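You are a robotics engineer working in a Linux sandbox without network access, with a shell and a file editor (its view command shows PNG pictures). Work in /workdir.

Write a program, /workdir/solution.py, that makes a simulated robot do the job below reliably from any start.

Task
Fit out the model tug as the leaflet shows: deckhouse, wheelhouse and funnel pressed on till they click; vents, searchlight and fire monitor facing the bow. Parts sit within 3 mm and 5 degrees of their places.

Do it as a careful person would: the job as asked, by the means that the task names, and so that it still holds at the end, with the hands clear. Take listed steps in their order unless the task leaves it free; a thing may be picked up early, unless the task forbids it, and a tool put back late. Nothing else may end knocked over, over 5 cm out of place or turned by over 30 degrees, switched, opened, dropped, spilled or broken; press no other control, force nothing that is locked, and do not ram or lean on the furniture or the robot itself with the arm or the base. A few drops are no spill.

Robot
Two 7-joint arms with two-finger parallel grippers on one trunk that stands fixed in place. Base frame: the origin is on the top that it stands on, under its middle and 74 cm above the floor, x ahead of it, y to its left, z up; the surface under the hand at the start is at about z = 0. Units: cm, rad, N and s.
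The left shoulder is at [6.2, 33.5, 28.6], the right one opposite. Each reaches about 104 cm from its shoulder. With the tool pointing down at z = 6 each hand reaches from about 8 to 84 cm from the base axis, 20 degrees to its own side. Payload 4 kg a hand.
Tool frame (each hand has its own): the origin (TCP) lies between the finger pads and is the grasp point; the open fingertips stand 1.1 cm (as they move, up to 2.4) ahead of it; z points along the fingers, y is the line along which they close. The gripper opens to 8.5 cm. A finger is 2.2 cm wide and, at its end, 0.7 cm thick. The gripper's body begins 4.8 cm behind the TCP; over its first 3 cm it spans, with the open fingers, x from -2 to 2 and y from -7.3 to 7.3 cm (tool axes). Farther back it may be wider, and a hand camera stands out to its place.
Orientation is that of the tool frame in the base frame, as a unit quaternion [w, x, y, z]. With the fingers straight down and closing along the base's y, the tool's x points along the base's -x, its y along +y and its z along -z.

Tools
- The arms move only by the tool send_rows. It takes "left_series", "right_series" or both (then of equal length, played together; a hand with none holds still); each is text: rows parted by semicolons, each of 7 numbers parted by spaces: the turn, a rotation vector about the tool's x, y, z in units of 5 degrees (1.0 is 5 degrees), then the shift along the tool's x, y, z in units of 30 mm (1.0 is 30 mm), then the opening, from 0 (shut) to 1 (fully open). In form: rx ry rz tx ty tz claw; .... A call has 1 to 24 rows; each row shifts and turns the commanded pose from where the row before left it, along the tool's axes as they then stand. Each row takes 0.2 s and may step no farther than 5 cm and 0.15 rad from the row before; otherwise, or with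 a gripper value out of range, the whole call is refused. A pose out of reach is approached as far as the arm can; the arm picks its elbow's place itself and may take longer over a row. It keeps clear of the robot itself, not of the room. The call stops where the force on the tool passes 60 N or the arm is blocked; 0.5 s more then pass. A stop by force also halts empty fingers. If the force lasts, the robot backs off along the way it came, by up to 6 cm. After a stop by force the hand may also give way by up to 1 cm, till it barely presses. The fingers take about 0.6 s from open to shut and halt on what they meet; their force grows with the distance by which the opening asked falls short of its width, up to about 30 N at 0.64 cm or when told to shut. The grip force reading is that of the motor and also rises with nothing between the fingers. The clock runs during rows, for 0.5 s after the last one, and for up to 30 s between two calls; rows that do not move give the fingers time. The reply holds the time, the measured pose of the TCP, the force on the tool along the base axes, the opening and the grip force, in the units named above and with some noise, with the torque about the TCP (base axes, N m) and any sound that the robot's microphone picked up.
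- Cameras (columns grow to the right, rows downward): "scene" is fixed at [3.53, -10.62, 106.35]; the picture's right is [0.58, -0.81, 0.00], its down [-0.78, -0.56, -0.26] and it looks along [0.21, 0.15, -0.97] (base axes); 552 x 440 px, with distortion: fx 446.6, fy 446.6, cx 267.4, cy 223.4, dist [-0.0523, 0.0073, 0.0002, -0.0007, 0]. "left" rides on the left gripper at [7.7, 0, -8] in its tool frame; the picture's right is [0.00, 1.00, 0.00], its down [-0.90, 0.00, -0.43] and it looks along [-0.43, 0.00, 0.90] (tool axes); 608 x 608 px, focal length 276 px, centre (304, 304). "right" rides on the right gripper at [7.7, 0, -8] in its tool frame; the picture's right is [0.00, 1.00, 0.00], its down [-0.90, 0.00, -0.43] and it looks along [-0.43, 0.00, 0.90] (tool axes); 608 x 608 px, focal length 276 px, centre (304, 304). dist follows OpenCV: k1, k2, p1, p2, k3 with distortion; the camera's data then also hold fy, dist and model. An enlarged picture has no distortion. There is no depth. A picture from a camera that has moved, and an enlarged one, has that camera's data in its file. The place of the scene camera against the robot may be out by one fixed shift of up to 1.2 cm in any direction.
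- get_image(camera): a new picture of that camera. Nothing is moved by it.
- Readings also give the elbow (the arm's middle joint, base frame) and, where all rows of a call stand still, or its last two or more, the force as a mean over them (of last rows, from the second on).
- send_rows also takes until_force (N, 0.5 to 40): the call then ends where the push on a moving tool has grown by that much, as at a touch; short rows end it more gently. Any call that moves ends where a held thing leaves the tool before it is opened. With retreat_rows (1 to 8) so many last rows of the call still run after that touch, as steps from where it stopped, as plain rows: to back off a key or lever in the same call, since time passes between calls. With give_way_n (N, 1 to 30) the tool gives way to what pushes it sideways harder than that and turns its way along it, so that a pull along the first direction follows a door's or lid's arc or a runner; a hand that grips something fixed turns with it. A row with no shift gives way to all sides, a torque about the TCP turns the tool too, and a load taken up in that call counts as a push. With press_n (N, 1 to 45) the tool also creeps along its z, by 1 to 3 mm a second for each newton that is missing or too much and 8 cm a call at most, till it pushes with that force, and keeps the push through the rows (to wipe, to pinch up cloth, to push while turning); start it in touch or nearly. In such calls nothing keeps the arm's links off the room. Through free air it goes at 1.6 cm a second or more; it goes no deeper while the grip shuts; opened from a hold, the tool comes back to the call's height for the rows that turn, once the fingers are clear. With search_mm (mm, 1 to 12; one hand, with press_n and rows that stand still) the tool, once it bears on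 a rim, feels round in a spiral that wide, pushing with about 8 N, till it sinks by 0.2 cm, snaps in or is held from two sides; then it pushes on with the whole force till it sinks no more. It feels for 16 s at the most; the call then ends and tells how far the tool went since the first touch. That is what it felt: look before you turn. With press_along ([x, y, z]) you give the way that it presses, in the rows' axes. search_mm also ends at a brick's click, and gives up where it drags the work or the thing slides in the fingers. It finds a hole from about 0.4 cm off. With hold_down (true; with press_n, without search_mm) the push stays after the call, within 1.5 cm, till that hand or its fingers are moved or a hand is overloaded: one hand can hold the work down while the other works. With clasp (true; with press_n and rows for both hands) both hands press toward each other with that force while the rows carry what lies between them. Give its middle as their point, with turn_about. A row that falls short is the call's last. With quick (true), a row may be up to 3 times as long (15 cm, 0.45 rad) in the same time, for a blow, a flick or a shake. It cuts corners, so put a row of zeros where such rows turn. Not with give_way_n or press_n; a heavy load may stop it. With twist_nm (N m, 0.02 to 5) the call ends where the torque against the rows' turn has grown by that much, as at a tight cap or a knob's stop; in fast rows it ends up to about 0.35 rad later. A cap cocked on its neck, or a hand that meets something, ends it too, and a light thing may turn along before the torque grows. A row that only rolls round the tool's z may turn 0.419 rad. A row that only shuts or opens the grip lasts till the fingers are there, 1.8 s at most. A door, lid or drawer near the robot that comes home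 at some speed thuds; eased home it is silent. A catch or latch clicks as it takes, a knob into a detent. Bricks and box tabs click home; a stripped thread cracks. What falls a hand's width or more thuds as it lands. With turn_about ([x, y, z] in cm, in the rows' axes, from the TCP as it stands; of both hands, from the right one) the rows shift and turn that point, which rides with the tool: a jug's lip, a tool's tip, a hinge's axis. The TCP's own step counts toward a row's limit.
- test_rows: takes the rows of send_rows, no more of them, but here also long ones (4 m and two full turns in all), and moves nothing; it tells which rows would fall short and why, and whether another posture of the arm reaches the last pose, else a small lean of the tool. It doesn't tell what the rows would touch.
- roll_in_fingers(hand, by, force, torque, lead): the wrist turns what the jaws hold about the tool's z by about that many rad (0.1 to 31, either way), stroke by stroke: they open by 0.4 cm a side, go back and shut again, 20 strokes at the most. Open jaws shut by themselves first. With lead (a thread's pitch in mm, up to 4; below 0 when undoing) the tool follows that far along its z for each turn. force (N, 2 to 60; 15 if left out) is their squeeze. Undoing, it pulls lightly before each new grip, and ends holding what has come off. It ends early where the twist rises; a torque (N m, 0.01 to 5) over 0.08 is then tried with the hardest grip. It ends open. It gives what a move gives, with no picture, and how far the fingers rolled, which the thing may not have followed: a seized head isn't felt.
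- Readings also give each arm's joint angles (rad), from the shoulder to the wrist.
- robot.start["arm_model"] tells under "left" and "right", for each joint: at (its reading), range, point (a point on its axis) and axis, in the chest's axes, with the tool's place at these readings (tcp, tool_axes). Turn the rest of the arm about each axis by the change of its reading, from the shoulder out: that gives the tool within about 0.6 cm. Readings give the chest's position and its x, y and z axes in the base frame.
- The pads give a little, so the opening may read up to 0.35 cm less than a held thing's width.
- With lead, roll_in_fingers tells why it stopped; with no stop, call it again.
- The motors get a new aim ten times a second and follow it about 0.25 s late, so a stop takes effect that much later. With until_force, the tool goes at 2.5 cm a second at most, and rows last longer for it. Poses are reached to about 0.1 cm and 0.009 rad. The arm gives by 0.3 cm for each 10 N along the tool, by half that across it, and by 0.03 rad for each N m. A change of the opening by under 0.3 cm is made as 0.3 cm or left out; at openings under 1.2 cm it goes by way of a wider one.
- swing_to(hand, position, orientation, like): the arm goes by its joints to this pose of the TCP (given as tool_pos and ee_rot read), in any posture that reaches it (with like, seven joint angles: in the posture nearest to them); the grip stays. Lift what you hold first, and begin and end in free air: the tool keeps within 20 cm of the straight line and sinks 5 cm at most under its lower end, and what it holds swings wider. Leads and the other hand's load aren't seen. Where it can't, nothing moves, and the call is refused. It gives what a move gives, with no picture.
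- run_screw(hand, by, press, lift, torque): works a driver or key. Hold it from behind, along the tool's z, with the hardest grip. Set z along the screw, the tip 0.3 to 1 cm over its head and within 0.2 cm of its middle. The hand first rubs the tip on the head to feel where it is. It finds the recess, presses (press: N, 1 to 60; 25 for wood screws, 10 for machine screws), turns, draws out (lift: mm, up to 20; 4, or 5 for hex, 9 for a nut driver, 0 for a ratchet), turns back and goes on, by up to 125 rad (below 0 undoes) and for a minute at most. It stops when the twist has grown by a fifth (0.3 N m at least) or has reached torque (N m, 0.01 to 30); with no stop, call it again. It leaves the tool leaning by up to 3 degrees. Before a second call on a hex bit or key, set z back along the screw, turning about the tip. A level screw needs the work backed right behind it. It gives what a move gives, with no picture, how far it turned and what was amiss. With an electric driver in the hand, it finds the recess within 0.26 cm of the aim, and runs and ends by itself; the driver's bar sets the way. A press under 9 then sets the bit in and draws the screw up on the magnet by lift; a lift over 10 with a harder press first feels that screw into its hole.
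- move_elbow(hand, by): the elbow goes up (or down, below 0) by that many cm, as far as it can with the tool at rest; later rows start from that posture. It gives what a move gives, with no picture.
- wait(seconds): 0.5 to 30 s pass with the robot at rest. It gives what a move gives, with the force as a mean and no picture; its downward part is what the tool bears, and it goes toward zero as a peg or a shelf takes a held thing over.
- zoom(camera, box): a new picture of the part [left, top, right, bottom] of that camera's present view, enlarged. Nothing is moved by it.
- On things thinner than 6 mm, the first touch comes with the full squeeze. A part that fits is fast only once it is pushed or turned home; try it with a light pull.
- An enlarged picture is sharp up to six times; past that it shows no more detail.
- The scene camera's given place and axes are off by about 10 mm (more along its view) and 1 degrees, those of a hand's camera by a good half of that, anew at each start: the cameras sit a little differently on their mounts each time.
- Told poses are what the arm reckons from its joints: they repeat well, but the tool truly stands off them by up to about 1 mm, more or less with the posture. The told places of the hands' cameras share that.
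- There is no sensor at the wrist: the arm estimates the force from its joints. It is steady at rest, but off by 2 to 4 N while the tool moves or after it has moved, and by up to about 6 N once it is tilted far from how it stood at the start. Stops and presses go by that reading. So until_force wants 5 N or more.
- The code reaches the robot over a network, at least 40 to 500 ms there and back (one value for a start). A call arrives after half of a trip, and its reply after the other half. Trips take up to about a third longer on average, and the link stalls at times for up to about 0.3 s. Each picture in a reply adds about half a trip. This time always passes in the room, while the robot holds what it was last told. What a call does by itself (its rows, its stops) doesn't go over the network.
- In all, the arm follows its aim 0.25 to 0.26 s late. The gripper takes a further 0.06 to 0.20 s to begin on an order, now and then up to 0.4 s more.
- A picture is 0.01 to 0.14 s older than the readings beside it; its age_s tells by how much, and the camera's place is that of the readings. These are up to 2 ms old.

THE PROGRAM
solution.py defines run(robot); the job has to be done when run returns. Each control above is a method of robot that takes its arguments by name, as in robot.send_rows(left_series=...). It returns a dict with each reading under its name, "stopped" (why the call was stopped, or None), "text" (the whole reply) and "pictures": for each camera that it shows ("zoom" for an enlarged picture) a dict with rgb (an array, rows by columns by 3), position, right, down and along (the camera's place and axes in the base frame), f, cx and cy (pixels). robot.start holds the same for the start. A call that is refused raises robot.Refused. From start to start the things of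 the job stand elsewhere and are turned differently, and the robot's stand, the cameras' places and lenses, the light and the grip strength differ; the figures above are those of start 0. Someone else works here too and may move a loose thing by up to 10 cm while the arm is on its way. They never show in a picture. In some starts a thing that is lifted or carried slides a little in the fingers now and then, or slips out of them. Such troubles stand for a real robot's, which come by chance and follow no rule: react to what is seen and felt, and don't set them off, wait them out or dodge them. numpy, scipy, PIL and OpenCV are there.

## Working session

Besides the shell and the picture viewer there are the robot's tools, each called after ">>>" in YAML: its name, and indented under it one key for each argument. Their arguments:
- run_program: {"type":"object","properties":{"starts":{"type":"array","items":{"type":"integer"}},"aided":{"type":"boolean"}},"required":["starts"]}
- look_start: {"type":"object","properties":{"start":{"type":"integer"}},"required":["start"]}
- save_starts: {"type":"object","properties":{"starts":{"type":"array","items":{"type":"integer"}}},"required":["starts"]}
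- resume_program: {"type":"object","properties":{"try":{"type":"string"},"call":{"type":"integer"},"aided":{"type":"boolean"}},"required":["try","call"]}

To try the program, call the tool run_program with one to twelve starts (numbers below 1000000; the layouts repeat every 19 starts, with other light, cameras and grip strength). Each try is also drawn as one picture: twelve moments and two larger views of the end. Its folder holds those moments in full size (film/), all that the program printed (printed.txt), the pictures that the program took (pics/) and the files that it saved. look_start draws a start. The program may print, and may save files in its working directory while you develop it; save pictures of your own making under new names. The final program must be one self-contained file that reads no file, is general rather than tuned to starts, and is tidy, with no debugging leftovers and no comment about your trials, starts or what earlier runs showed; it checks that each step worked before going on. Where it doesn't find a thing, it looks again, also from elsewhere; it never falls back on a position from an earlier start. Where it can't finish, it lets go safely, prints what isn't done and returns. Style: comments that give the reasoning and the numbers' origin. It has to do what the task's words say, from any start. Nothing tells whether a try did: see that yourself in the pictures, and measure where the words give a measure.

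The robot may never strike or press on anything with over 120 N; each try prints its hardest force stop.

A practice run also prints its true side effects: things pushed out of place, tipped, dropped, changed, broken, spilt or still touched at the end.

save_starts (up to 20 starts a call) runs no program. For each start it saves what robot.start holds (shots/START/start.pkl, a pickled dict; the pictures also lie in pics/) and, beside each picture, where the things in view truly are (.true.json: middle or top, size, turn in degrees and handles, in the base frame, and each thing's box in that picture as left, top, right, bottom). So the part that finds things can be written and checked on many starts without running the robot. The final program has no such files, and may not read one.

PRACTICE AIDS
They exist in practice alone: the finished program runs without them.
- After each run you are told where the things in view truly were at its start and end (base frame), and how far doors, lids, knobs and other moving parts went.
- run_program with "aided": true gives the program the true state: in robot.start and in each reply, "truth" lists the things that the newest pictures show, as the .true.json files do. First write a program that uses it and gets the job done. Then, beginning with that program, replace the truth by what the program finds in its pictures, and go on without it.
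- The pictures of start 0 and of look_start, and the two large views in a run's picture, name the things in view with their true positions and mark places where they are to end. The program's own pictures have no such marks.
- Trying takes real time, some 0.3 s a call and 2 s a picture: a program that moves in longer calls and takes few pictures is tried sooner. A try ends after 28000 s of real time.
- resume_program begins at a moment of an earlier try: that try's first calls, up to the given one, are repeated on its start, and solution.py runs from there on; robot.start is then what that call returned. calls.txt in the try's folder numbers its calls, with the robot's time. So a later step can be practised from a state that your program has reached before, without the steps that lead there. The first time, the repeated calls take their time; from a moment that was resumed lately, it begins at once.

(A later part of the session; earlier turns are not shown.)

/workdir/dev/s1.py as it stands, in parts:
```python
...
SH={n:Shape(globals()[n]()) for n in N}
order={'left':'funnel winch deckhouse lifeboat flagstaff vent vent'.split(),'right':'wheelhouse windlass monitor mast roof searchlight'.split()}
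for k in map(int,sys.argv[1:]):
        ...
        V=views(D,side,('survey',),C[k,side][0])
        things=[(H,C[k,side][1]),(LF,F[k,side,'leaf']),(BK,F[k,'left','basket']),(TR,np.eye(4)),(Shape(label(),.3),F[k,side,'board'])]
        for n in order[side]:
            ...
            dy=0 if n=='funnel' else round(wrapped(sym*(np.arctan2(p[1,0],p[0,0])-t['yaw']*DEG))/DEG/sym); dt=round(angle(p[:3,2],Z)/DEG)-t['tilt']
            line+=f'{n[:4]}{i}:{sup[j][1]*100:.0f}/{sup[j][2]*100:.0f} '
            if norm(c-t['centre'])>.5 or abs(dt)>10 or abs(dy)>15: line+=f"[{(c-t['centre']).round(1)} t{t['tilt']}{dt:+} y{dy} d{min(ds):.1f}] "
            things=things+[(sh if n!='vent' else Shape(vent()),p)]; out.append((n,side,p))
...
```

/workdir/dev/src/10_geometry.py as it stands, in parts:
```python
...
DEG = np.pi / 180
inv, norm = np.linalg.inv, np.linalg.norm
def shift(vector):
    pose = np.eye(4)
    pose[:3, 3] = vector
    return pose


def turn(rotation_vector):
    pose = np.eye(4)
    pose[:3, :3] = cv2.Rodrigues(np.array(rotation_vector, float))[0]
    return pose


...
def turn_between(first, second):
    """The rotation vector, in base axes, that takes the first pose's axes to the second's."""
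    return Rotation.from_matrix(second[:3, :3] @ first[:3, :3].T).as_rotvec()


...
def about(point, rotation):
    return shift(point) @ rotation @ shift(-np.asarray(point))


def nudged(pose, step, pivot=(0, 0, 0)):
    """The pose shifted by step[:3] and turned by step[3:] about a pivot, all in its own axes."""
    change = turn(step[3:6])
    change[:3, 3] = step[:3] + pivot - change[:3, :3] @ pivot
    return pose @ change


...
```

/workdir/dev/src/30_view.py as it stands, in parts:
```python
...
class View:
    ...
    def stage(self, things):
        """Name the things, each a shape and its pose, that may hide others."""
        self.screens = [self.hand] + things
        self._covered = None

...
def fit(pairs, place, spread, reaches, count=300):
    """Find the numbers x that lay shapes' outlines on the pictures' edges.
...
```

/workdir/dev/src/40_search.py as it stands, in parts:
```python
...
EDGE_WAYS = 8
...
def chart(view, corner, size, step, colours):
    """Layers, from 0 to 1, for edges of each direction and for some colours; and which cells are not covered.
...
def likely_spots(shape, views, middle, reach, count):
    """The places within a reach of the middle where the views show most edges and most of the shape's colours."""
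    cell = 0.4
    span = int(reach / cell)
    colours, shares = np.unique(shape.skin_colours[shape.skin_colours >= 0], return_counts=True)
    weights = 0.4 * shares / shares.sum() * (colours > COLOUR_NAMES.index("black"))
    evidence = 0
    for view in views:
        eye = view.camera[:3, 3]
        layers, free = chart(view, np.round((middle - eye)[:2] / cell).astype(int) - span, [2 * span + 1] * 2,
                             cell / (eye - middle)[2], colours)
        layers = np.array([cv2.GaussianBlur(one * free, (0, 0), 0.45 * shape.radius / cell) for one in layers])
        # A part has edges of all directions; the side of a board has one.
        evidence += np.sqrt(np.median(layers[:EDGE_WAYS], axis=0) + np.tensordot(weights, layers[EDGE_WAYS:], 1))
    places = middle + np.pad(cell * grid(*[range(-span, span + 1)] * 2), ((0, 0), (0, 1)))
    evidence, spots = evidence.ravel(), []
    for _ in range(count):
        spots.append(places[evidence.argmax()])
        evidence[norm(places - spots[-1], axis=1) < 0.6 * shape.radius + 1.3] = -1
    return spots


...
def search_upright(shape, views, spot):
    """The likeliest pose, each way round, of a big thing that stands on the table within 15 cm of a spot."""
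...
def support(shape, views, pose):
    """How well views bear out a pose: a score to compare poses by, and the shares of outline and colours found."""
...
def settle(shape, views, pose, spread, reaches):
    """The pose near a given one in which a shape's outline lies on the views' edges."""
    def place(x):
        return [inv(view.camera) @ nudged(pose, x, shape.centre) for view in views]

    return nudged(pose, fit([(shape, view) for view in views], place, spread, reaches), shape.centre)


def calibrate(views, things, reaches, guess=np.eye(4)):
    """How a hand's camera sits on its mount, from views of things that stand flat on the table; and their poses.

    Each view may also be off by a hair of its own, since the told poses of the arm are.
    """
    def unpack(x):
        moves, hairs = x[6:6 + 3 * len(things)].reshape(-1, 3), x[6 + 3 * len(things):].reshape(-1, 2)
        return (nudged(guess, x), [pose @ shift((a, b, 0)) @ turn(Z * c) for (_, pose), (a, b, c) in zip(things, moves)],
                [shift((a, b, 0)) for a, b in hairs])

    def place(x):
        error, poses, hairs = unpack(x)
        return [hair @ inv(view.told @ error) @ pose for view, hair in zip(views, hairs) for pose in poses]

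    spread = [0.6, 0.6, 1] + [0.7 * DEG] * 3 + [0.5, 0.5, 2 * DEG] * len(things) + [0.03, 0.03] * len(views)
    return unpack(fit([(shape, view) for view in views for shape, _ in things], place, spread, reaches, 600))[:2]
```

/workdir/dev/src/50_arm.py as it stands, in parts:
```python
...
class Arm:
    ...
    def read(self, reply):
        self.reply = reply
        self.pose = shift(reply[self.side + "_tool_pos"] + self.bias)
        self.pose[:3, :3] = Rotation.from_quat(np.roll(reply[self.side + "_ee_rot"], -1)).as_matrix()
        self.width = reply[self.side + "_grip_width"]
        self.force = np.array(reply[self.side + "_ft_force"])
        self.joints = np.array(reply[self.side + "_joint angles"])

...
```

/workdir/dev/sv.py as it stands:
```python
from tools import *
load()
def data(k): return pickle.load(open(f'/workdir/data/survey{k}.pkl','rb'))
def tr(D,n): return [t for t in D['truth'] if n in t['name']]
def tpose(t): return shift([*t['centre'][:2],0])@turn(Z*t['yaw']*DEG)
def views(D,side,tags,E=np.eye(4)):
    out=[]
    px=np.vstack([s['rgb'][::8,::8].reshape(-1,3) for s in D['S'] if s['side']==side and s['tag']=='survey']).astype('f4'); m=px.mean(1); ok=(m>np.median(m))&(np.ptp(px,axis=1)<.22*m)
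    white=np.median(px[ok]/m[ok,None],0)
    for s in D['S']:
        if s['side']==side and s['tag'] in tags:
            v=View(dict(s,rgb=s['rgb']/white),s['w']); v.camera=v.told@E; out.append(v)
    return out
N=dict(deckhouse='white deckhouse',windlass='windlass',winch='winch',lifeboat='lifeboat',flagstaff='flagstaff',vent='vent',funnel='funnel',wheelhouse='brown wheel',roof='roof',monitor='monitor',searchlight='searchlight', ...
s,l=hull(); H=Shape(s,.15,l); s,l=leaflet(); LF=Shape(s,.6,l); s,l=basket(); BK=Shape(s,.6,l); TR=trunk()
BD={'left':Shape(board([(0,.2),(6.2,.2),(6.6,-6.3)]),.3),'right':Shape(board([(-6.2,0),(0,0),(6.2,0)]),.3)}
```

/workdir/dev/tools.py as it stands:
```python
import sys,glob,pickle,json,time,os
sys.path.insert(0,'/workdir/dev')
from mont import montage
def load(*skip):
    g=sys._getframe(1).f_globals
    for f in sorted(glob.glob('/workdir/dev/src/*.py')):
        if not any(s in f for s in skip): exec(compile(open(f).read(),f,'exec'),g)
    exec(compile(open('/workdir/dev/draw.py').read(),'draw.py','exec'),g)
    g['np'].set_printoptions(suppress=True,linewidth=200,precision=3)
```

```bash
cd /workdir/dev; cat > /tmp/t.py <<'E'
import sys; sys.path.insert(0,'/workdir/dev')
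from sv import *
for k,side in ((9,'left'),(15,'right'),(3,'left'),(13,'right')):
    D=data(k); T0=tpose(tr(D,'hull')[0]); B0=tpose(tr(D,'deckhouse board' if side=='left' else 'wheelhouse board')[0])
    V=views(D,side,('survey','hull'))
    E,(h,b)=calibrate(V,[(H,T0),(BD[side],B0)],[1.5,1.5,1,1,.8,.5,.3,.2,.15])
    for v in V: v.camera=v.told@E
    print(k,E[:3,3],turn_between(np.eye(4),E)/DEG,(h-T0)[:2,3],np.array([support(H,[v],h)[1] for v in V]).round(2),np.array([support(BD[side],[v],b)[1] for v in V]).round(2))
    for v in V:
        print('   ',(settle(H,[v],h,[.3,.3,.3,.001,.001,.01],[.6,.4,.2])-h)[:3,3],(settle(BD[side],[v],b,[.3,.3,.3,.001,.001,.01],[.6,.4,.2])-b)[:3,3],v.told[:3,3])
E
OMP_NUM_THREADS=1 python3 /tmp/t.py
```

```text
9 [ 0.445 -0.471 -0.804] [ 0.792  0.497 -0.235] [-0.055  0.086] [0.75 0.74 0.81 0.72 0.68 0.64 0.62] [0.73 0.74 0.66 0.69 0.51 0.57 0.  ]
    [-0.008  0.003  0.003] [ 0.002 -0.022 -0.026] [31.94 37.09 43.88]
    [0.002 0.01  0.033] [-0.019 -0.004 -0.015] [39.98 22.12 43.89]
    [-0.022 -0.022 -0.053] [ 0.005  0.027 -0.03 ] [31.98 14.   43.84]
    [0.018 0.021 0.046] [ 0.018  0.007 -0.02 ] [22.   22.11 43.88]
    [ 0.001 -0.002  0.024] [ 0.002  0.037 -0.009] [25.56 -8.19 27.72]
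    [ 0.012  0.038 -0.001] [ 0.016  0.028 -0.008] [34.47 -6.58 27.78]
    [0.012 0.042 0.017] [0. 0. 0.] [28.65  0.31 27.75]
15 [0.233 0.617 0.028] [-0.083 -0.233  0.282] [ 0.085 -0.357] [0.37 0.45 0.6  0.41 0.43 0.55 0.5 ] [0.54 0.69 0.72 0.72 0.66 0.63 0.65]
    [-0.001  0.135 -0.54 ] [-0.035 -0.033 -0.15 ] [ 32.   -37.11  43.98]
    [ 0.024  0.046 -0.266] [ 0.025 -0.054  0.044] [ 40.02 -22.16  44.02]
    [-0.017 -0.02  -0.015] [-0.043 -0.022  0.043] [ 32.11 -14.15  44.06]
    [ 0.059  0.019 -0.228] [ 0.004 -0.068  0.034] [ 22.06 -22.09  44.1 ]
    [-0.019  0.151  0.111] [0.015 0.189 0.159] [26.12  7.44 28.03]
    [-0.102  0.104  0.118] [-0.076  0.108  0.137] [34.99  5.85 28.03]
    [-0.108  0.099  0.121] [-0.15   0.097  0.23 ] [29.2  -1.03 28.09]
3 [-0.075 -0.356 -0.414] [0.407 0.492 0.123] [-0.034  0.099] [0.46 0.65 0.53 0.62 0.46 0.45 0.55] [0.62 0.64 0.7  0.7  0.69 0.63 0.  ]
    [ 0.007  0.03  -0.115] [-0.     0.063  0.015] [31.81 37.05 43.98]
    [-0.009  0.011 -0.059] [-0.03   0.054  0.013] [39.79 22.11 44.07]
    [ 0.023  0.044 -0.025] [0.014 0.017 0.055] [31.85 14.14 44.02]
    [-0.004  0.023 -0.041] [0.007 0.048 0.032] [21.85 22.09 43.96]
    [ 0.006 -0.085  0.03 ] [ 0.004 -0.13   0.031] [27.13  0.93 28.01]
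    [-0.014 -0.093  0.026] [-0.009 -0.077  0.   ] [36.01  2.45 28.01]
    [-0.018 -0.059  0.03 ] [0. 0. 0.] [30.19  9.44 28.02]
13 [0.155 0.195 0.186] [0.557 0.071 0.038] [-0.129 -0.03 ] [0.74 0.71 0.   0.67 0.75 0.63 0.68] [0.63 0.7  0.69 0.71 0.7  0.61 0.  ]
    [ 0.007  0.021 -0.051] [-0.002  0.039 -0.063] [ 32.05 -37.07  43.93]
    [-0.023  0.058 -0.06 ] [-0.001  0.017 -0.01 ] [ 40.06 -22.13  44.01]
    [0. 0. 0.] [-0.008  0.016  0.007] [ 32.06 -14.1   44.  ]
    [-0.004  0.054 -0.094] [-0.006 -0.01   0.002] [ 22.06 -22.07  43.96]
    [ 0.017 -0.018  0.002] [-0.02   0.009  0.064] [21.43 15.78 28.1 ]
    [ 0.019 -0.055 -0.006] [-0.019 -0.106 -0.014] [30.26 14.14 28.12]
    [ 0.003 -0.024  0.001] [0. 0. 0.] [24.44  7.28 28.12]
```

```bash
cd /workdir/dev; cat > /tmp/t.py <<'E'
import sys; sys.path.insert(0,'/workdir/dev')
from sv import *
C=pickle.load(open('cal19.pkl','rb'))
for k in range(19):
  line=f'{k} '
  for side in ('left','right'):
    D=data(k); T0=tpose(tr(D,'hull')[0]); B0=tpose(tr(D,'deckhouse board' if side=='left' else 'wheelhouse board')[0])
    V=views(D,side,('survey','hull')); E0=C[k,side][0]
    w=[s for s in D['S'] if s['side']==side and s['tag']=='wide'][0]
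    def place(x):
        E=nudged(E0,x); K=np.eye(4); K[0,0]=K[1,1]=1+x[12]; K[:2,2]=x[13:15]
        P=[T@shift([a,b,x[15]])@turn(Z*c) for T,(a,b,c) in zip((T0,B0),x[6:12].reshape(2,3))]
        return [K@shift([*x[16+2*i:18+2*i],0])@inv(v.told@E)@p for i,v in enumerate(V) for p in P]
    x=fit([(s,v) for v in V for s in (H,BD[side])],place,[.6,.6,1]+[.012]*3+[.5,.5,.03]*2+[.02,.01,.01,.1]+[.03]*14,[1,.8,.5,.3,.2,.15],600)
    line+=f"{w['f']:.0f} {w['cx']:.0f} {w['cy']:.0f} {len(w)} {(x[12:15]*100).round(2)} z{x[15]:.2f} {np.abs(x[16:]).max():.2f} {(T0[:2,:2]@x[6:8]).round(2)} {(nudged(E0,x))[:3,3].round(1)} | "
  print(line)
E
OMP_NUM_THREADS=1 python3 /tmp/t.py
```

```text
0 276 304 304 12 [-0.28 -0.03  0.02] z0.00 0.02 [ 0.06 -0.08] [0.3 0.3 1. ] | 276 304 304 12 [-0.25  0.05 -0.05] z0.00 0.03 [0.18 0.04] [ 0.1 -0.4  0.1] | 
1 276 304 304 12 [-0.31  0.   -0.03] z0.00 0.04 [-0.08 -0.04] [-0.3  0.5 -1.1] | 276 304 304 12 [-0.26 -0.07 -0.03] z0.01 0.07 [ 0.07 -0.06] [ 0.2 -0.2  0.4] | 
2 276 304 304 12 [-0.08 -0.01 -0.01] z0.00 0.05 [0.08 0.17] [0.6 0.  1.6] | 276 304 304 12 [-0.13 -0.09  0.03] z-0.00 0.03 [0.05 0.05] [-1.  -0.2 -1. ] | 
3 276 304 304 12 [-0.08 -0.07 -0.13] z0.01 0.08 [-0.04  0.1 ] [-0.1 -0.4 -0.4] | 276 304 304 12 [-0.27  0.09  0.05] z-0.00 0.03 [-0.11 -0.07] [0.2 0.3 1.7] | 
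4 276 304 304 12 [-0.06 -0.04 -0.05] z-0.00 0.02 [-0.1  -0.02] [ 0.2 -0.  -1.2] | 276 304 304 12 [-0.16 -0.11  0.11] z0.00 0.05 [-0.03 -0.12] [ 0.3 -0.2 -0.4] | 
5 276 304 304 12 [-0.25  0.06 -0.05] z0.00 0.02 [ 0.06 -0.06] [-0.3 -0.9 -0.4] | 276 304 304 12 [-0.02 -0.02  0.05] z-0.00 0.01 [ 0.12 -0.05] [ 0.4 -0.   1.1] | 
6 276 304 304 12 [-0.14 -0.13  0.07] z0.00 0.04 [0.11 0.15] [0.  0.7 0.2] | 276 304 304 12 [ 0.03 -0.04  0.04] z-0.00 0.05 [0.1  0.05] [0.1 0.1 1. ] | 
7 276 304 304 12 [-0.23 -0.03 -0.1 ] z-0.00 0.02 [-0.1  -0.08] [-0.3  0.1 -1. ] | 276 304 304 12 [-0.22  0.02 -0.04] z0.00 0.04 [0.03 0.1 ] [-0.   0.3 -0.6] | 
8 276 304 304 12 [-0.08  0.08 -0.11] z0.00 0.04 [-0.1  -0.15] [-0.1 -0.1  0.2] | 276 304 304 12 [-0.43 -0.03 -0.11] z0.00 0.06 [-0.05 -0.07] [-0.1  0.6  0.3] | 
9 276 304 304 12 [-0.19 -0.04  0.05] z-0.01 0.03 [-0.05  0.09] [ 0.4 -0.5 -0.7] | 276 304 304 12 [-0.23  0.06 -0.04] z-0.00 0.03 [-0.11  0.04] [-0.  -0.1 -0.8] | 
10 276 304 304 12 [-0.17 -0.   -0.11] z0.00 0.01 [0.01 0.18] [ 0.5 -0.2 -0.5] | 276 304 304 12 [-0.17 -0.03  0.  ] z-0.00 0.04 [0.1  0.07] [-0.3  0.3  0.4] | 
11 276 304 304 12 [-0.3   0.04  0.02] z0.00 0.06 [-0.06  0.05] [ 0.1 -0.6  0.2] | 276 304 304 12 [-0.09  0.05  0.02] z-0.00 0.05 [-0.    0.07] [ 0.6 -0.2 -0.8] | 
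12 276 304 304 12 [-0.19  0.   -0.04] z0.00 0.02 [ 0.14 -0.1 ] [ 0.8  0.2 -0.1] | 276 304 304 12 [-0.16  0.02 -0.08] z0.00 0.03 [0.13 0.06] [-0.6 -0.6 -0.3] | 
13 276 304 304 12 [-0.15  0.04 -0.1 ] z0.00 0.02 [-0.08  0.09] [-0.3  0.3  1.5] | 276 304 304 12 [-0.17 -0.04  0.02] z0.00 0.04 [-0.13 -0.03] [0.1 0.2 0.2] | 
14 276 304 304 12 [-0.22 -0.08 -0.04] z-0.00 0.04 [-0.1  -0.06] [-0.2 -0.7  0.1] | 276 304 304 12 [-0.22 -0.01 -0.03] z0.00 0.03 [0.06 0.03] [ 0.2 -0.2 -0.6] | 
15 276 304 304 12 [-0.07  0.02 -0.03] z-0.00 0.04 [-0.07  0.1 ] [-0.2  0.1  0.9] | 276 304 304 12 [-0.79  0.05 -0.1 ] z-0.01 0.12 [ 0.02 -0.34] [0.2 0.5 0.3] | 
16 276 304 304 12 [-0.27  0.03  0.  ] z-0.00 0.04 [ 0.13 -0.04] [-0.2  0.2 -0.1] | 276 304 304 12 [-0.17 -0.11  0.1 ] z0.00 0.02 [0.03 0.13] [ 0.3 -0.6  0.8] | 
17 276 304 304 12 [-0.12  0.    0.09] z0.00 0.05 [ 0.05 -0.08] [ 0.1  0.4 -1. ] | 276 304 304 12 [-0.23  0.01  0.01] z0.00 0.04 [ 0.1  -0.08] [0.1 0.4 0.3] | 
18 276 304 304 12 [-0.33 -0.06 -0.13] z-0.00 0.05 [ 0.14 -0.07] [-0.3 -0.1 -0.7] | 276 304 304 12 [-0.28 -0.01  0.02] z-0.00 0.05 [0.07 0.13] [-0.2 -0.1 -1. ] | 
```

```bash
cd /workdir/dev; python3 - <<'E'
s=open('src/40_search.py').read()
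a=s.index('def calibrate')
s=s[:a]+'''FLAT = [0.5, 0.5, 0.01, 0.001, 0.001, 2 * DEG]  # the spread of a pose for a thing that stands flat


def calibrate(views, things, guess, reaches):
    """How a hand's camera sits on its mount, from views of things that stand flat on the table; and their poses.

    The arm's told poses are a little off too: the hand may lean in all views, and each has a hair of its own.
    """
    def unpack(x):
        moves, hairs = x[8:8 + 3 * len(things)].reshape(-1, 3), x[8 + 3 * len(things):].reshape(-1, 2)
        error, lean = nudged(guess, x), turn((*x[6:8], 0))
        poses = [pose @ shift((a, b, 0)) @ turn(Z * c) for (_, pose), (a, b, c) in zip(things, moves)]
        cameras = [about(view.hand[1][:3, 3], lean) @ view.told @ error @ shift((*hair, 0)) for view, hair in zip(views, hairs)]
        return error, poses, cameras

    def place(x):
        _, poses, cameras = unpack(x)
        return [inv(camera) @ pose for camera in cameras for pose in poses]

    spread = [0.8, 0.8, 1] + [DEG] * 3 + [0.3 * DEG] * 2 + [0.5, 0.5, 2 * DEG] * len(things) + [0.04] * 2 * len(views)
    error, poses, cameras = unpack(fit([(shape, view) for view in views for shape, _ in things], place, spread, reaches, 600))
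    for view, camera in zip(views, cameras):
        view.camera = camera
    return error, poses
'''
open('src/40_search.py','w').write(s)
E
cat > cal19.py <<'E'
from sv import *
out={}; F={}; CAM={}
for k in range(19):
    D=data(k); T0=tpose(tr(D,'hull')[0]); line=f'{k} '
    for side,sg in (('left',1),('right',-1)):
        t0=time.time(); B0=tpose(tr(D,'deckhouse board' if sg>0 else 'wheelhouse board')[0])
        V=views(D,side,('survey',))
        B=search_upright(BD[side],V,np.array([32,28.*sg,0]))[0]
        def trial(g):
            E,(b,)=calibrate(V,[(BD[side],B)],g,[2.5,2,1.5,1,.6,.3]); return support(BD[side],V,b)[1],E
        T=[trial(turn(1.3*DEG*a)) for a in (0*X,X,-X,Y,-Y)]
        E=max(T,key=lambda t:t[0])[1]; trial(E)
        def best(sh,spot):
            P=[settle(sh,V,p,FLAT,[.8,.5,.3]) for p in search_upright(sh,V,np.array(spot,float))]; s=[support(sh,V,p)[0] for p in P]
            return P[np.argmax(s)],s
        h,R=best(H,(28,0,0)); b,_=best(BD[side],(32,28*sg,0))
        V=views(D,side,('survey','hull')); E1=E
        E,(h,b)=calibrate(V,[(H,h),(BD[side],b)],E,[.8,.5,.3,.2,.15])
        out[k,side]=E,h; CAM[k,side]=[v.camera for v in V]; sp=support(H,V,h)[1]; V=V[:4]
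        for v in V: v.stage([(H,h),(TR,np.eye(4))])
        F[k,side,'board']=b; F[k,side,'leaf']=best(LF,(58,0,0))[0]
        if sg>0: F[k,side,'basket']=best(BK,(42,58,0))[0]
        line+=f'{[round(t[0]*100) for t in T]} {sp:.2f} h{(h-T0)[:2,3].round(2)} b{(b-B0)[:2,3].round(2)} | '
    print(line)
pickle.dump(out,open('cal19.pkl','wb')); pickle.dump(F,open('furn.pkl','wb')); pickle.dump(CAM,open('cams.pkl','wb'))
E
python3 - <<'E'
s=open('s1.py').read()
s=s.replace("        things=[(H","        for v,c in zip(V,pickle.load(open('cams.pkl','rb'))[k,side]): v.camera=c\n        things=[(H")
open('s1.py','w').write(s)
E
export OMP_NUM_THREADS=1; python3 cal19.py
```

```text
0 [74, 74, 74, 74, 74] 0.75 h[ 0.05 -0.11] b[-0.01 -0.12] | [69, 69, 69, 69, 69] 0.75 h[0.16 0.08] b[0.11 0.06] | 
1 [79, 78, 79, 79, 79] 0.78 h[-0.07 -0.15] b[-0.13 -0.04] | [84, 84, 84, 84, 84] 0.79 h[ 0.09 -0.1 ] b[-0.01 -0.05] | 
2 [76, 76, 76, 76, 76] 0.71 h[0.1  0.15] b[0.09 0.06] | [78, 78, 78, 78, 78] 0.78 h[0.08 0.05] b[ 0.01 -0.04] | 
3 [78, 78, 78, 78, 78] 0.72 h[-0.08  0.07] b[-0.06  0.13] | [64, 64, 64, 64, 64] 0.77 h[-0.12 -0.01] b[-0.01  0.01] | 
4 [77, 77, 77, 77, 77] 0.77 h[-0.12 -0.01] b[-0.04  0.05] | [79, 79, 79, 79, 79] 0.78 h[-0.07 -0.09] b[ 0.02 -0.06] | 
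5 [81, 81, 81, 81, 81] 0.77 h[ 0.07 -0.08] b[-0.02 -0.  ] | [81, 81, 81, 81, 81] 0.75 h[ 0.12 -0.05] b[ 0.16 -0.03] | 
6 [70, 70, 70, 70, 70] 0.74 h[0.12 0.1 ] b[0.06 0.07] | [80, 80, 80, 80, 80] 0.78 h[0.14 0.01] b[ 0.02 -0.03] | 
7 [72, 73, 72, 72, 72] 0.76 h[-0.12 -0.11] b[-0.11 -0.09] | [77, 77, 77, 77, 77] 0.78 h[0.03 0.12] b[0.05 0.06] | 
8 [69, 69, 69, 69, 69] 0.76 h[-0.13 -0.13] b[-0.09 -0.09] | [79, 79, 79, 79, 79] 0.77 h[-0.07  0.01] b[-0.06  0.03] | 
9 [33, 33, 30, 33, 33] 0.34 h[0.29 0.19] b[ 0.16 -0.35] | [79, 79, 79, 79, 79] 0.75 h[-0.12  0.09] b[0.02 0.  ] | 
10 [74, 74, 74, 74, 74] 0.78 h[0.   0.16] b[-0.05  0.12] | [73, 73, 73, 73, 73] 0.77 h[0.08 0.06] b[ 0.02 -0.03] | 
11 [76, 76, 76, 76, 76] 0.74 h[-0.06  0.01] b[0.   0.01] | [75, 75, 75, 75, 75] 0.78 h[-0.05  0.07] b[-0.03  0.05] | 
12 [78, 78, 78, 78, 78] 0.78 h[ 0.11 -0.1 ] b[ 0.06 -0.11] | [71, 71, 71, 71, 71] 0.75 h[0.12 0.09] b[0.06 0.07] | 
13 [71, 71, 71, 71, 71] 0.75 h[-0.11  0.09] b[-0.07  0.12] | [61, 62, 61, 62, 61] 0.73 h[-0.16  0.  ] b[-0.04  0.01] | 
14 [73, 73, 72, 73, 73] 0.76 h[-0.14 -0.12] b[-0.08 -0.05] | [69, 70, 69, 69, 69] 0.79 h[0.01 0.04] b[0.09 0.07] | 
15 [75, 75, 75, 75, 75] 0.75 h[-0.09  0.11] b[-0.07  0.09] | [79, 79, 79, 79, 79] 0.73 h[-0.01 -0.17] b[-0.02 -0.19] | 
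16 [77, 77, 77, 77, 77] 0.77 h[ 0.14 -0.06] b[ 0.12 -0.08] | [70, 70, 70, 70, 70] 0.77 h[0.05 0.18] b[0.02 0.11] | 
17 [74, 74, 74, 74, 74] 0.78 h[ 0.04 -0.12] b[ 0.02 -0.07] | [67, 67, 67, 67, 67] 0.78 h[ 0.11 -0.05] b[ 0.08 -0.04] | 
18 [78, 78, 78, 78, 78] 0.75 h[ 0.13 -0.09] b[ 0.09 -0.12] | [66, 66, 66, 66, 66] 0.77 h[0.06 0.18] b[0.01 0.15] | 
```

```bash
cd /workdir/dev; export OMP_NUM_THREADS=1; (python3 s1.py $(seq 0 9) > /tmp/o1 2>&1 & python3 s1.py $(seq 10 18) > /tmp/o2 2>&1; wait); cat /tmp/o1 /tmp/o2 | sed -E 's/([a-z]{4}[0-2]:[0-9]+\/[0-9]+ )+([a-z]{4}[0-9])/\2/g'
```

```text
0: funn4:79/70 winc0:32/10 [[13.9 -7.   0.9] t104-82 y-3 d5.0] deck3:76/95 life0:38/75 [[  9.7 -13.6   0.6] t23+22 y27 d3.7] flag4:66/74 vent4:67/84 wind0:25/35 [[35.   4.5  0.9] t117-14 y-18 d16.9] moni0:34/3 [[13.7  7.3 -0.9] t0+18 y164 d7.8] mast0:25/18 [[14.3 19.3 -2.5] t0+109 y65 d4.0] roof0:40/87 [[13.3 35.3  0.8] t0+103 y87 d6.8] sear5:60/64  55s
1: life5:82/95 flag3:68/80 whee0:26/32 [[21.2 10.3  0.1] t0+123 y-52 d7.6] wind0:23/35 [[ 9.7 13.6  0.3] t0+92 y-55 d5.8] moni0:43/2 [[16.9 11.1 -1.4] t0+129 y-95 d10.3] mast0:37/8 [[30.8 -4.1 -0.2] t0+28 y-63 d6.2] roof0:51/86 [[21.5 29.6  0.9] t0+103 y-121 d8.9] sear4:70/77  50s
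2: funn0:24/25 [[ 18.2 -19.3  -0.8] t0+33 y0 d3.3] life0:31/74 [[ 23.5 -16.1  -0.5] t0+45 y-79 d2.4] vent3:62/94 whee0:28/26 [[15.   7.8  0.4] t0+118 y156 d5.3] moni5:72/94 mast0:33/22 [[21.7  8.8 -1.5] t0+34 y5 d3.1] roof4:81/97 sear1:62/82  50s
3: funn0:25/60 [[  8.5 -24.8  -0.6] t0+40 y0 d2.8] winc0:27/21 [[ 27.7 -30.6  -0. ] t0+31 y80 d9.7] deck0:27/89 [[ 11.2 -21.    1. ] t0+27 y-11 d2.3] life0:27/88 [[-11.3   2.2  -1.6] t0+7 y-75 d2.7] flag0:35/88 [[22.3 -3.6 -2. ] t0+108 y46 d1.5] vent0:43/93 [[18.7 -1.6 -1.9] t0+108 y-124 d3.3] vent0:40/97 [[18.7 -1.1 -1.7] t0+105 y-122 d3.3] mast0:32/14 [[16.9 10.5 -2.5] t0+66 y9 d1.9] sear0:63/81  49s
4: vent0:30/98 [[ 9.3  2.  -2. ] t0+85 y176 d2.4] sear0:62/57  46s
5: funn0:22/49 [[  4.3 -34.3   1.4] t90-56 y0 d4.3] winc0:34/26 [[ 22.3 -16.1  -0.2] t0+25 y-79 d9.6] deck0:30/81 [[ 14.9 -12.3  -0.3] t0+7 y-109 d2.0] life0:60/15 [[ 13.7 -15.2  -1.5] t0+89 y73 d6.3] flag0:49/85 [[23.3 -8.9 -1.8] t0+30 y-110 d4.6] vent0:51/94 [[ 10.9 -10.   -1.4] t0+77 y37 d5.7] vent0:41/94 [[ 11.  -13.   -1.8] t0+99 y24 d5.7] sear0:57/80  38s
6: funn3:77/59 deck3:73/94 life0:33/80 [[ 27.6 -13.9  -0.5] t0+33 y28 d1.7] flag0:39/85 [[22.9 -7.3 -2.2] t0+113 y41 d7.8] vent0:45/95 [[15.8 -5.  -1.5] t0+89 y-28 d4.3] vent0:31/96 [[-3.3  5.4 -0.7] t0+63 y-98 d1.9] sear0:66/92  42s
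7: funn0:39/23 [[ 26.5 -19.1  -1. ] t0+72 y0 d8.5] deck0:28/88 [[ 12.9 -14.3   3.6] t0+60 y93 d1.5] life0:36/87 [[ 27.7 -25.   -0.9] t0+26 y39 d10.3] flag0:43/86 [[22.3  2.  -2.2] t0+104 y48 d7.8] vent0:47/94 [[14.7 -4.6 -1.4] t0+93 y-152 d9.2] vent0:36/97 [[14.7  5.4 -0.6] t0+33 y157 d9.2] sear0:59/62  47s
8: funn0:37/14 [[ 22.7 -23.2  -1.1] t0+62 y0 d2.6] flag5:67/80 vent4:64/83 vent0:50/94 [[ 6.6 -3.5  0.1] t89+9 y-15 d4.7] whee0:27/22 [[12.2  9.2  0.1] t0+116 y152 d4.4] mast0:42/17 [[18.7 11.4 -2. ] t0+42 y74 d2.4] roof4:77/95 sear0:56/84  45s
9: funn0:23/47 [[  9.2 -26.8  -0.4] t0+38 y0 d4.0] winc4:52/85 deck0:32/88 [[12.5  1.8 -0.5] t0+34 y-6 d1.4] life4:61/91 [[-0.1 -1.1 -0.3] t0+11 y-2 d0.4] flag0:42/83 [[ 22.8 -11.3  -1.8] t0+114 y136 d5.9] vent0:41/95 [[ 15.4 -21.   -1. ] t0+79 y167 d7.1] vent0:28/86 [[ 16.4 -20.7  -0.6] t0+21 y-117 d7.1] sear0:68/91  44s
10: funn0:28/3 [[ 10.7 -34.2  -0.8] t0+144 y0 d4.3] deck0:23/87 [[ 12.5 -22.3   3.8] t0+58 y-117 d2.9] life5:76/94 flag0:50/70 [[ 26.4 -17.5  -1.1] t0+132 y8 d7.1] vent0:49/94 [[ 17.7 -10.9  -1.3] t0+73 y-89 d7.9] vent0:31/93 [[ 2.8 13.5 -1.9] t0+83 y176 d7.9] sear0:52/79  49s
11: whee0:33/25 [[18.2  9.7  0.1] t0+94 y-158 d3.4] mast0:45/10 [[14. 15. -2.] t0+56 y0 d2.1] sear0:63/78  48s
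12: sear0:58/76  48s
13: life3:81/95 sear0:62/71  45s
14: funn0:35/24 [[ 18.3 -18.5  -1. ] t0+67 y0 d7.5] winc0:19/27 [[25.5 -4.9 -0.9] t0+4 y40 d10.2] deck0:40/88 [[ 10.4 -11.2   1.1] t0+26 y-92 d2.1] life0:36/85 [[ 19.4 -14.9  -0.3] t0+41 y-31 d5.3] flag0:50/64 [[ 26.6 -20.6  -1. ] t0+47 y8 d2.8] vent0:56/93 [[ 28.2 -15.3  -1.3] t0+80 y-37 d2.4] vent0:57/81 [[  9.8 -16.7  -0.5] t55+46 y6 d10.9] sear0:60/74  50s
15: funn0:16/7 [[ 24.1 -31.4  -0.5] t0+136 y0 d3.5] deck3:72/93 flag5:61/77 vent4:68/87 vent5:59/83 whee0:51/6 [[ -2.8 -15.2  -0.2] t0+167 y64 d5.1] roof0:58/76 [[17.3  8.9  0.6] t0+128 y33 d3.0] sear0:59/13 [[ -5.  -10.8  -0.6] t0+122 y-62 d9.6]  39s
16: life4:82/95 whee0:23/27 [[18.4 12.5 -0. ] t0+122 y88 d6.2] wind5:43/85 moni0:43/1 [[15.   5.4 -0.2] t0+132 y-145 d8.2] mast0:42/16 [[29.4 13.2 -2.1] t0+51 y50 d5.4] roof0:61/79 [[8.7 8.4 1. ] t0+124 y148 d3.8] sear0:32/9 [[10.6 13.9  0.4] t0+43 y96 d7.1]  45s
17: funn3:82/72 life5:81/93 vent3:69/89 vent0:53/90 [[ 11.  -15.1  -1.8] t0+110 y-145 d4.9] whee0:25/26 [[15.4  7.  -0.3] t0+118 y176 d5.0] moni0:36/3 [[31.5 15.3 -0.5] t0+19 y-58 d18.6] mast0:35/14 [[26.3  3.3 -1.2] t0+34 y47 d4.5] roof0:37/73 [[12.3 21.2  1.6] t0+77 y-99 d4.4] sear3:66/83  46s
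18: sear0:61/75  47s
```

```bash
cd /workdir/dev; python3 - <<'E'
s=open('cal19.py').read()
a=s.index("        B=search_upright"); b=s.index("        def best")
s=s[:a]+'''        def trial(B):
            E,(b,)=calibrate(V,[(BD[side],B)],np.eye(4),[2.5,2,1.5,1,.6,.3]); return support(BD[side],V,b)[1],E
        BS=[search_upright(BD[side],[v],np.array([32,28.*sg,0]))[0] for v in V]
        T=[trial(B) for B in BS]
        E=trial(BS[np.argmax([t[0] for t in T])])[1]
'''+s[b:]
s=s.replace("s=[support(sh,V,p)[0] for p in P]","s=[sum(support(sh,V,p)[1:]) for p in P]")
s=s.replace("b{(b-B0)[:2,3].round(2)} | '","b{(b-B0)[:2,3].round(2)} {turn_between(b,B0)[2]/DEG:.0f} {norm(F[k,side,\"leaf\"]-tpose(tr(D,\"leaflet\")[0])):.1f} {F[k,\"left\",\"basket\"][:2,3].round()} | '")
open('cal19.py','w').write(s)
E
export OMP_NUM_THREADS=1; python3 cal19.py
```

```text
0 [74, 74, 74, 74] 0.75 h[ 0.05 -0.11] b[-0.01 -0.12] 0 0.4 [41. 54.] | [81, 69, 81, 81] 0.75 h[0.17 0.08] b[0.12 0.06] -0 0.2 [41. 54.] | 
1 [79, 79, 79, 79] 0.78 h[-0.07 -0.15] b[-0.13 -0.04] 0 0.4 [46. 54.] | [84, 73, 84, 84] 0.79 h[ 0.09 -0.1 ] b[-0.01 -0.05] 0 0.2 [46. 54.] | 
2 [76, 76, 51, 76] 0.71 h[0.1  0.15] b[0.09 0.06] 1 0.3 [46. 54.] | [78, 69, 78, 69] 0.78 h[0.08 0.05] b[ 0.01 -0.04] 0 0.2 [46. 54.] | 
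3 [78, 78, 64, 78] 0.72 h[-0.08  0.06] b[-0.06  0.13] -0 0.2 [42. 64.] | [74, 64, 74, 64] 0.77 h[-0.12 -0.02] b[-0.01  0.01] -0 0.3 [42. 64.] | 
4 [77, 77, 64, 77] 0.77 h[-0.12 -0.01] b[-0.04  0.05] 0 0.3 [41. 59.] | [79, 70, 79, 70] 0.78 h[-0.07 -0.09] b[ 0.02 -0.06] 1 0.3 [41. 59.] | 
5 [81, 81, 81, 81] 0.77 h[ 0.07 -0.08] b[-0.03 -0.  ] -0 0.3 [46. 54.] | [81, 71, 81, 71] 0.75 h[ 0.12 -0.05] b[ 0.16 -0.03] 0 0.3 [46. 54.] | 
6 [70, 70, 63, 70] 0.75 h[0.12 0.1 ] b[0.06 0.07] 0 0.1 [46. 54.] | [80, 44, 80, 80] 0.78 h[0.14 0.01] b[ 0.02 -0.03] 0 0.2 [46. 54.] | 
7 [72, 72, 64, 73] 0.76 h[-0.12 -0.11] b[-0.11 -0.09] -0 0.4 [46. 59.] | [77, 70, 77, 70] 0.78 h[0.03 0.12] b[0.05 0.06] 0 0.2 [46. 59.] | 
8 [59, 69, 69, 69] 0.76 h[-0.13 -0.13] b[-0.09 -0.09] -0 0.4 [43. 59.] | [79, 70, 79, 70] 0.77 h[-0.07  0.01] b[-0.06  0.02] 0 0.3 [43. 59.] | 
9 [72, 72, 72, 72] 0.73 h[-0.07  0.09] b[-0.02  0.03] -0 0.2 [46. 54.] | [79, 73, 79, 79] 0.75 h[-0.12  0.09] b[0.02 0.  ] 0 0.3 [46. 54.] | 
10 [74, 74, 62, 74] 0.78 h[0.   0.16] b[-0.05  0.12] 0 0.3 [38. 64.] | [73, 73, 73, 63] 0.77 h[0.08 0.06] b[ 0.02 -0.03] 0 0.2 [38. 64.] | 
11 [76, 76, 76, 76] 0.74 h[-0.07  0.01] b[0.   0.01] -0 0.2 [46. 54.] | [75, 66, 75, 65] 0.78 h[-0.05  0.07] b[-0.04  0.06] 0 0.2 [46. 54.] | 
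12 [78, 78, 78, 78] 0.78 h[ 0.11 -0.1 ] b[ 0.06 -0.11] -0 0.2 [41. 54.] | [71, 68, 71, 68] 0.75 h[0.13 0.09] b[0.07 0.07] 0 0.1 [41. 54.] | 
13 [71, 58, 39, 71] 0.75 h[-0.11  0.1 ] b[-0.07  0.12] -0 0.2 [38. 64.] | [69, 69, 69, 61] 0.73 h[-0.15 -0.  ] b[-0.03  0.01] -0 0.3 [38. 64.] | 
14 [72, 72, 73, 73] 0.76 h[-0.14 -0.12] b[-0.07 -0.05] -0 0.4 [43. 59.] | [79, 70, 79, 69] 0.79 h[0.01 0.04] b[0.1  0.07] -0 0.2 [43. 59.] | 
15 [75, 75, 67, 75] 0.75 h[-0.09  0.11] b[-0.06  0.09] 0 0.2 [42. 64.] | [79, 69, 79, 79] 0.73 h[-0.01 -0.17] b[-0.02 -0.19] 0 0.3 [42. 64.] | 
16 [65, 77, 65, 77] 0.77 h[ 0.14 -0.06] b[ 0.12 -0.08] -0 0.2 [46. 54.] | [79, 54, 79, 70] 0.77 h[0.05 0.18] b[0.03 0.11] 0 0.2 [46. 54.] | 
17 [74, 74, 65, 74] 0.78 h[ 0.04 -0.12] b[ 0.02 -0.07] -0 0.3 [41. 54.] | [76, 67, 67, 67] 0.78 h[ 0.12 -0.05] b[ 0.08 -0.04] 0 0.1 [41. 54.] | 
18 [78, 78, 78, 78] 0.75 h[ 0.13 -0.09] b[ 0.1  -0.12] 0 0.4 [39. 59.] | [77, 66, 77, 66] 0.77 h[0.07 0.18] b[0.01 0.15] -0 0.2 [39. 59.] | 
```

```bash
cd /workdir/dev; export OMP_NUM_THREADS=1; python3 - <<'E'
s=open('s1.py').read()
s=s.replace("""            line+=f'{n[:4]}{i}:{sup[j][1]*100:.0f}/{sup[j][2]*100:.0f} '
""","""            if i>2 or min(sup[j][1:])<.52 or norm(c-t['centre'])>.5 or abs(dt)>10 or abs(dy)>15: line+=f'{n[:4]}{i}:{sup[j][1]*100:.0f}/{sup[j][2]*100:.0f} '
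""")
open('s1.py','w').write(s)
E
(python3 s1.py $(seq 0 9) > /tmp/o1 2>&1 & python3 s1.py $(seq 10 18) > /tmp/o2 2>&1; wait); cat /tmp/o1 /tmp/o2 | cut -c1-260
```

```text
0: whee0:70/51  52s
1: life3:82/96 wind0:51/87  46s
2: funn3:77/61 life3:79/95 vent0:49/93 wind0:51/87  44s
3: vent0:46/89  46s
4: vent0:48/91 whee0:70/48 wind0:42/84  45s
5: life3:82/96 wind0:41/86  43s
6: life4:78/97  37s
7: funn0:29/14 [[20.6 11.8 -0.8] t0+33 y0 d2.2] life3:81/90 wind0:43/86  44s
8: funn0:26/10 [[-2.5 -7.2 -0.8] t0+16 y0 d2.6] winc0:13/59 [[ 3.2 -0.1  1.2] t24+7 y-1 d2.3] wind0:43/87  47s
9: vent0:31/97 [[ 9.4  6.1 -2. ] t0+82 y-7 d1.7] wind0:46/86  43s
10: whee0:72/38 wind0:47/83 sear0:52/79  47s
11: wind0:43/86  47s
12: wind0:43/86  46s
13: life3:81/95 wind0:43/85  45s
14: life4:81/96 wind0:48/86  46s
15: funn3:78/60 wind0:42/84  42s
16: life3:82/95 wind0:43/85  39s
17:  42s
18: whee0:69/44 wind0:44/86  46s
```

```bash
cd /workdir/dev; export OMP_NUM_THREADS=1; python3 - <<'E'
s=open('src/40_search.py').read()
a=s.index('    weights = 0.4 * shares'); b=s.index('    places = middle')
s=s[:a]+'''    blur, evidence = 0.45 * shape.radius / cell, 0
    for view in views:
        eye = view.camera[:3, 3]
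        layers, free = chart(view, np.round((middle - eye)[:2] / cell).astype(int) - span, [2 * span + 1] * 2,
                             cell / (eye - middle)[2], colours)
        near = np.array([cv2.GaussianBlur(one * free, (0, 0), blur) for one in layers])
        around = np.array([cv2.GaussianBlur(one, (0, 0), 2 * blur) for one in layers[EDGE_WAYS:]])
        # A part has edges of all directions, where a board's side has one; and its colours stand out.
        evidence += np.sqrt(np.median(near[:EDGE_WAYS], axis=0)
                            + 0.4 * np.average((near[EDGE_WAYS:] - around).clip(0), axis=0, weights=shares))
'''+s[b:]
open('src/40_search.py','w').write(s)
s=open('s1.py').read()
s=s.replace("'funnel winch deckhouse lifeboat","'deckhouse winch funnel lifeboat").replace("24,6)","24,7)").replace("<.52","<.42")
open('s1.py','w').write(s)
E
(python3 s1.py $(seq 0 9) > /tmp/o1 2>&1 & python3 s1.py $(seq 10 18) > /tmp/o2 2>&1; wait); cat /tmp/o1 /tmp/o2 | cut -c1-260
```

```text
0:  54s
1: life3:82/96  48s
2: life3:79/95  44s
3:  46s
4: wind0:42/84  46s
5: life3:83/96 wind0:41/86  47s
6: life3:78/97  48s
7: funn4:77/56 life3:80/90  49s
8: funn5:77/59  49s
9: vent5:46/96  47s
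10: whee0:72/38  49s
11:  49s
12:  48s
13: life3:81/96  45s
14: life3:81/96  48s
15:  43s
16: life3:82/95  51s
17:  49s
18:  46s
```

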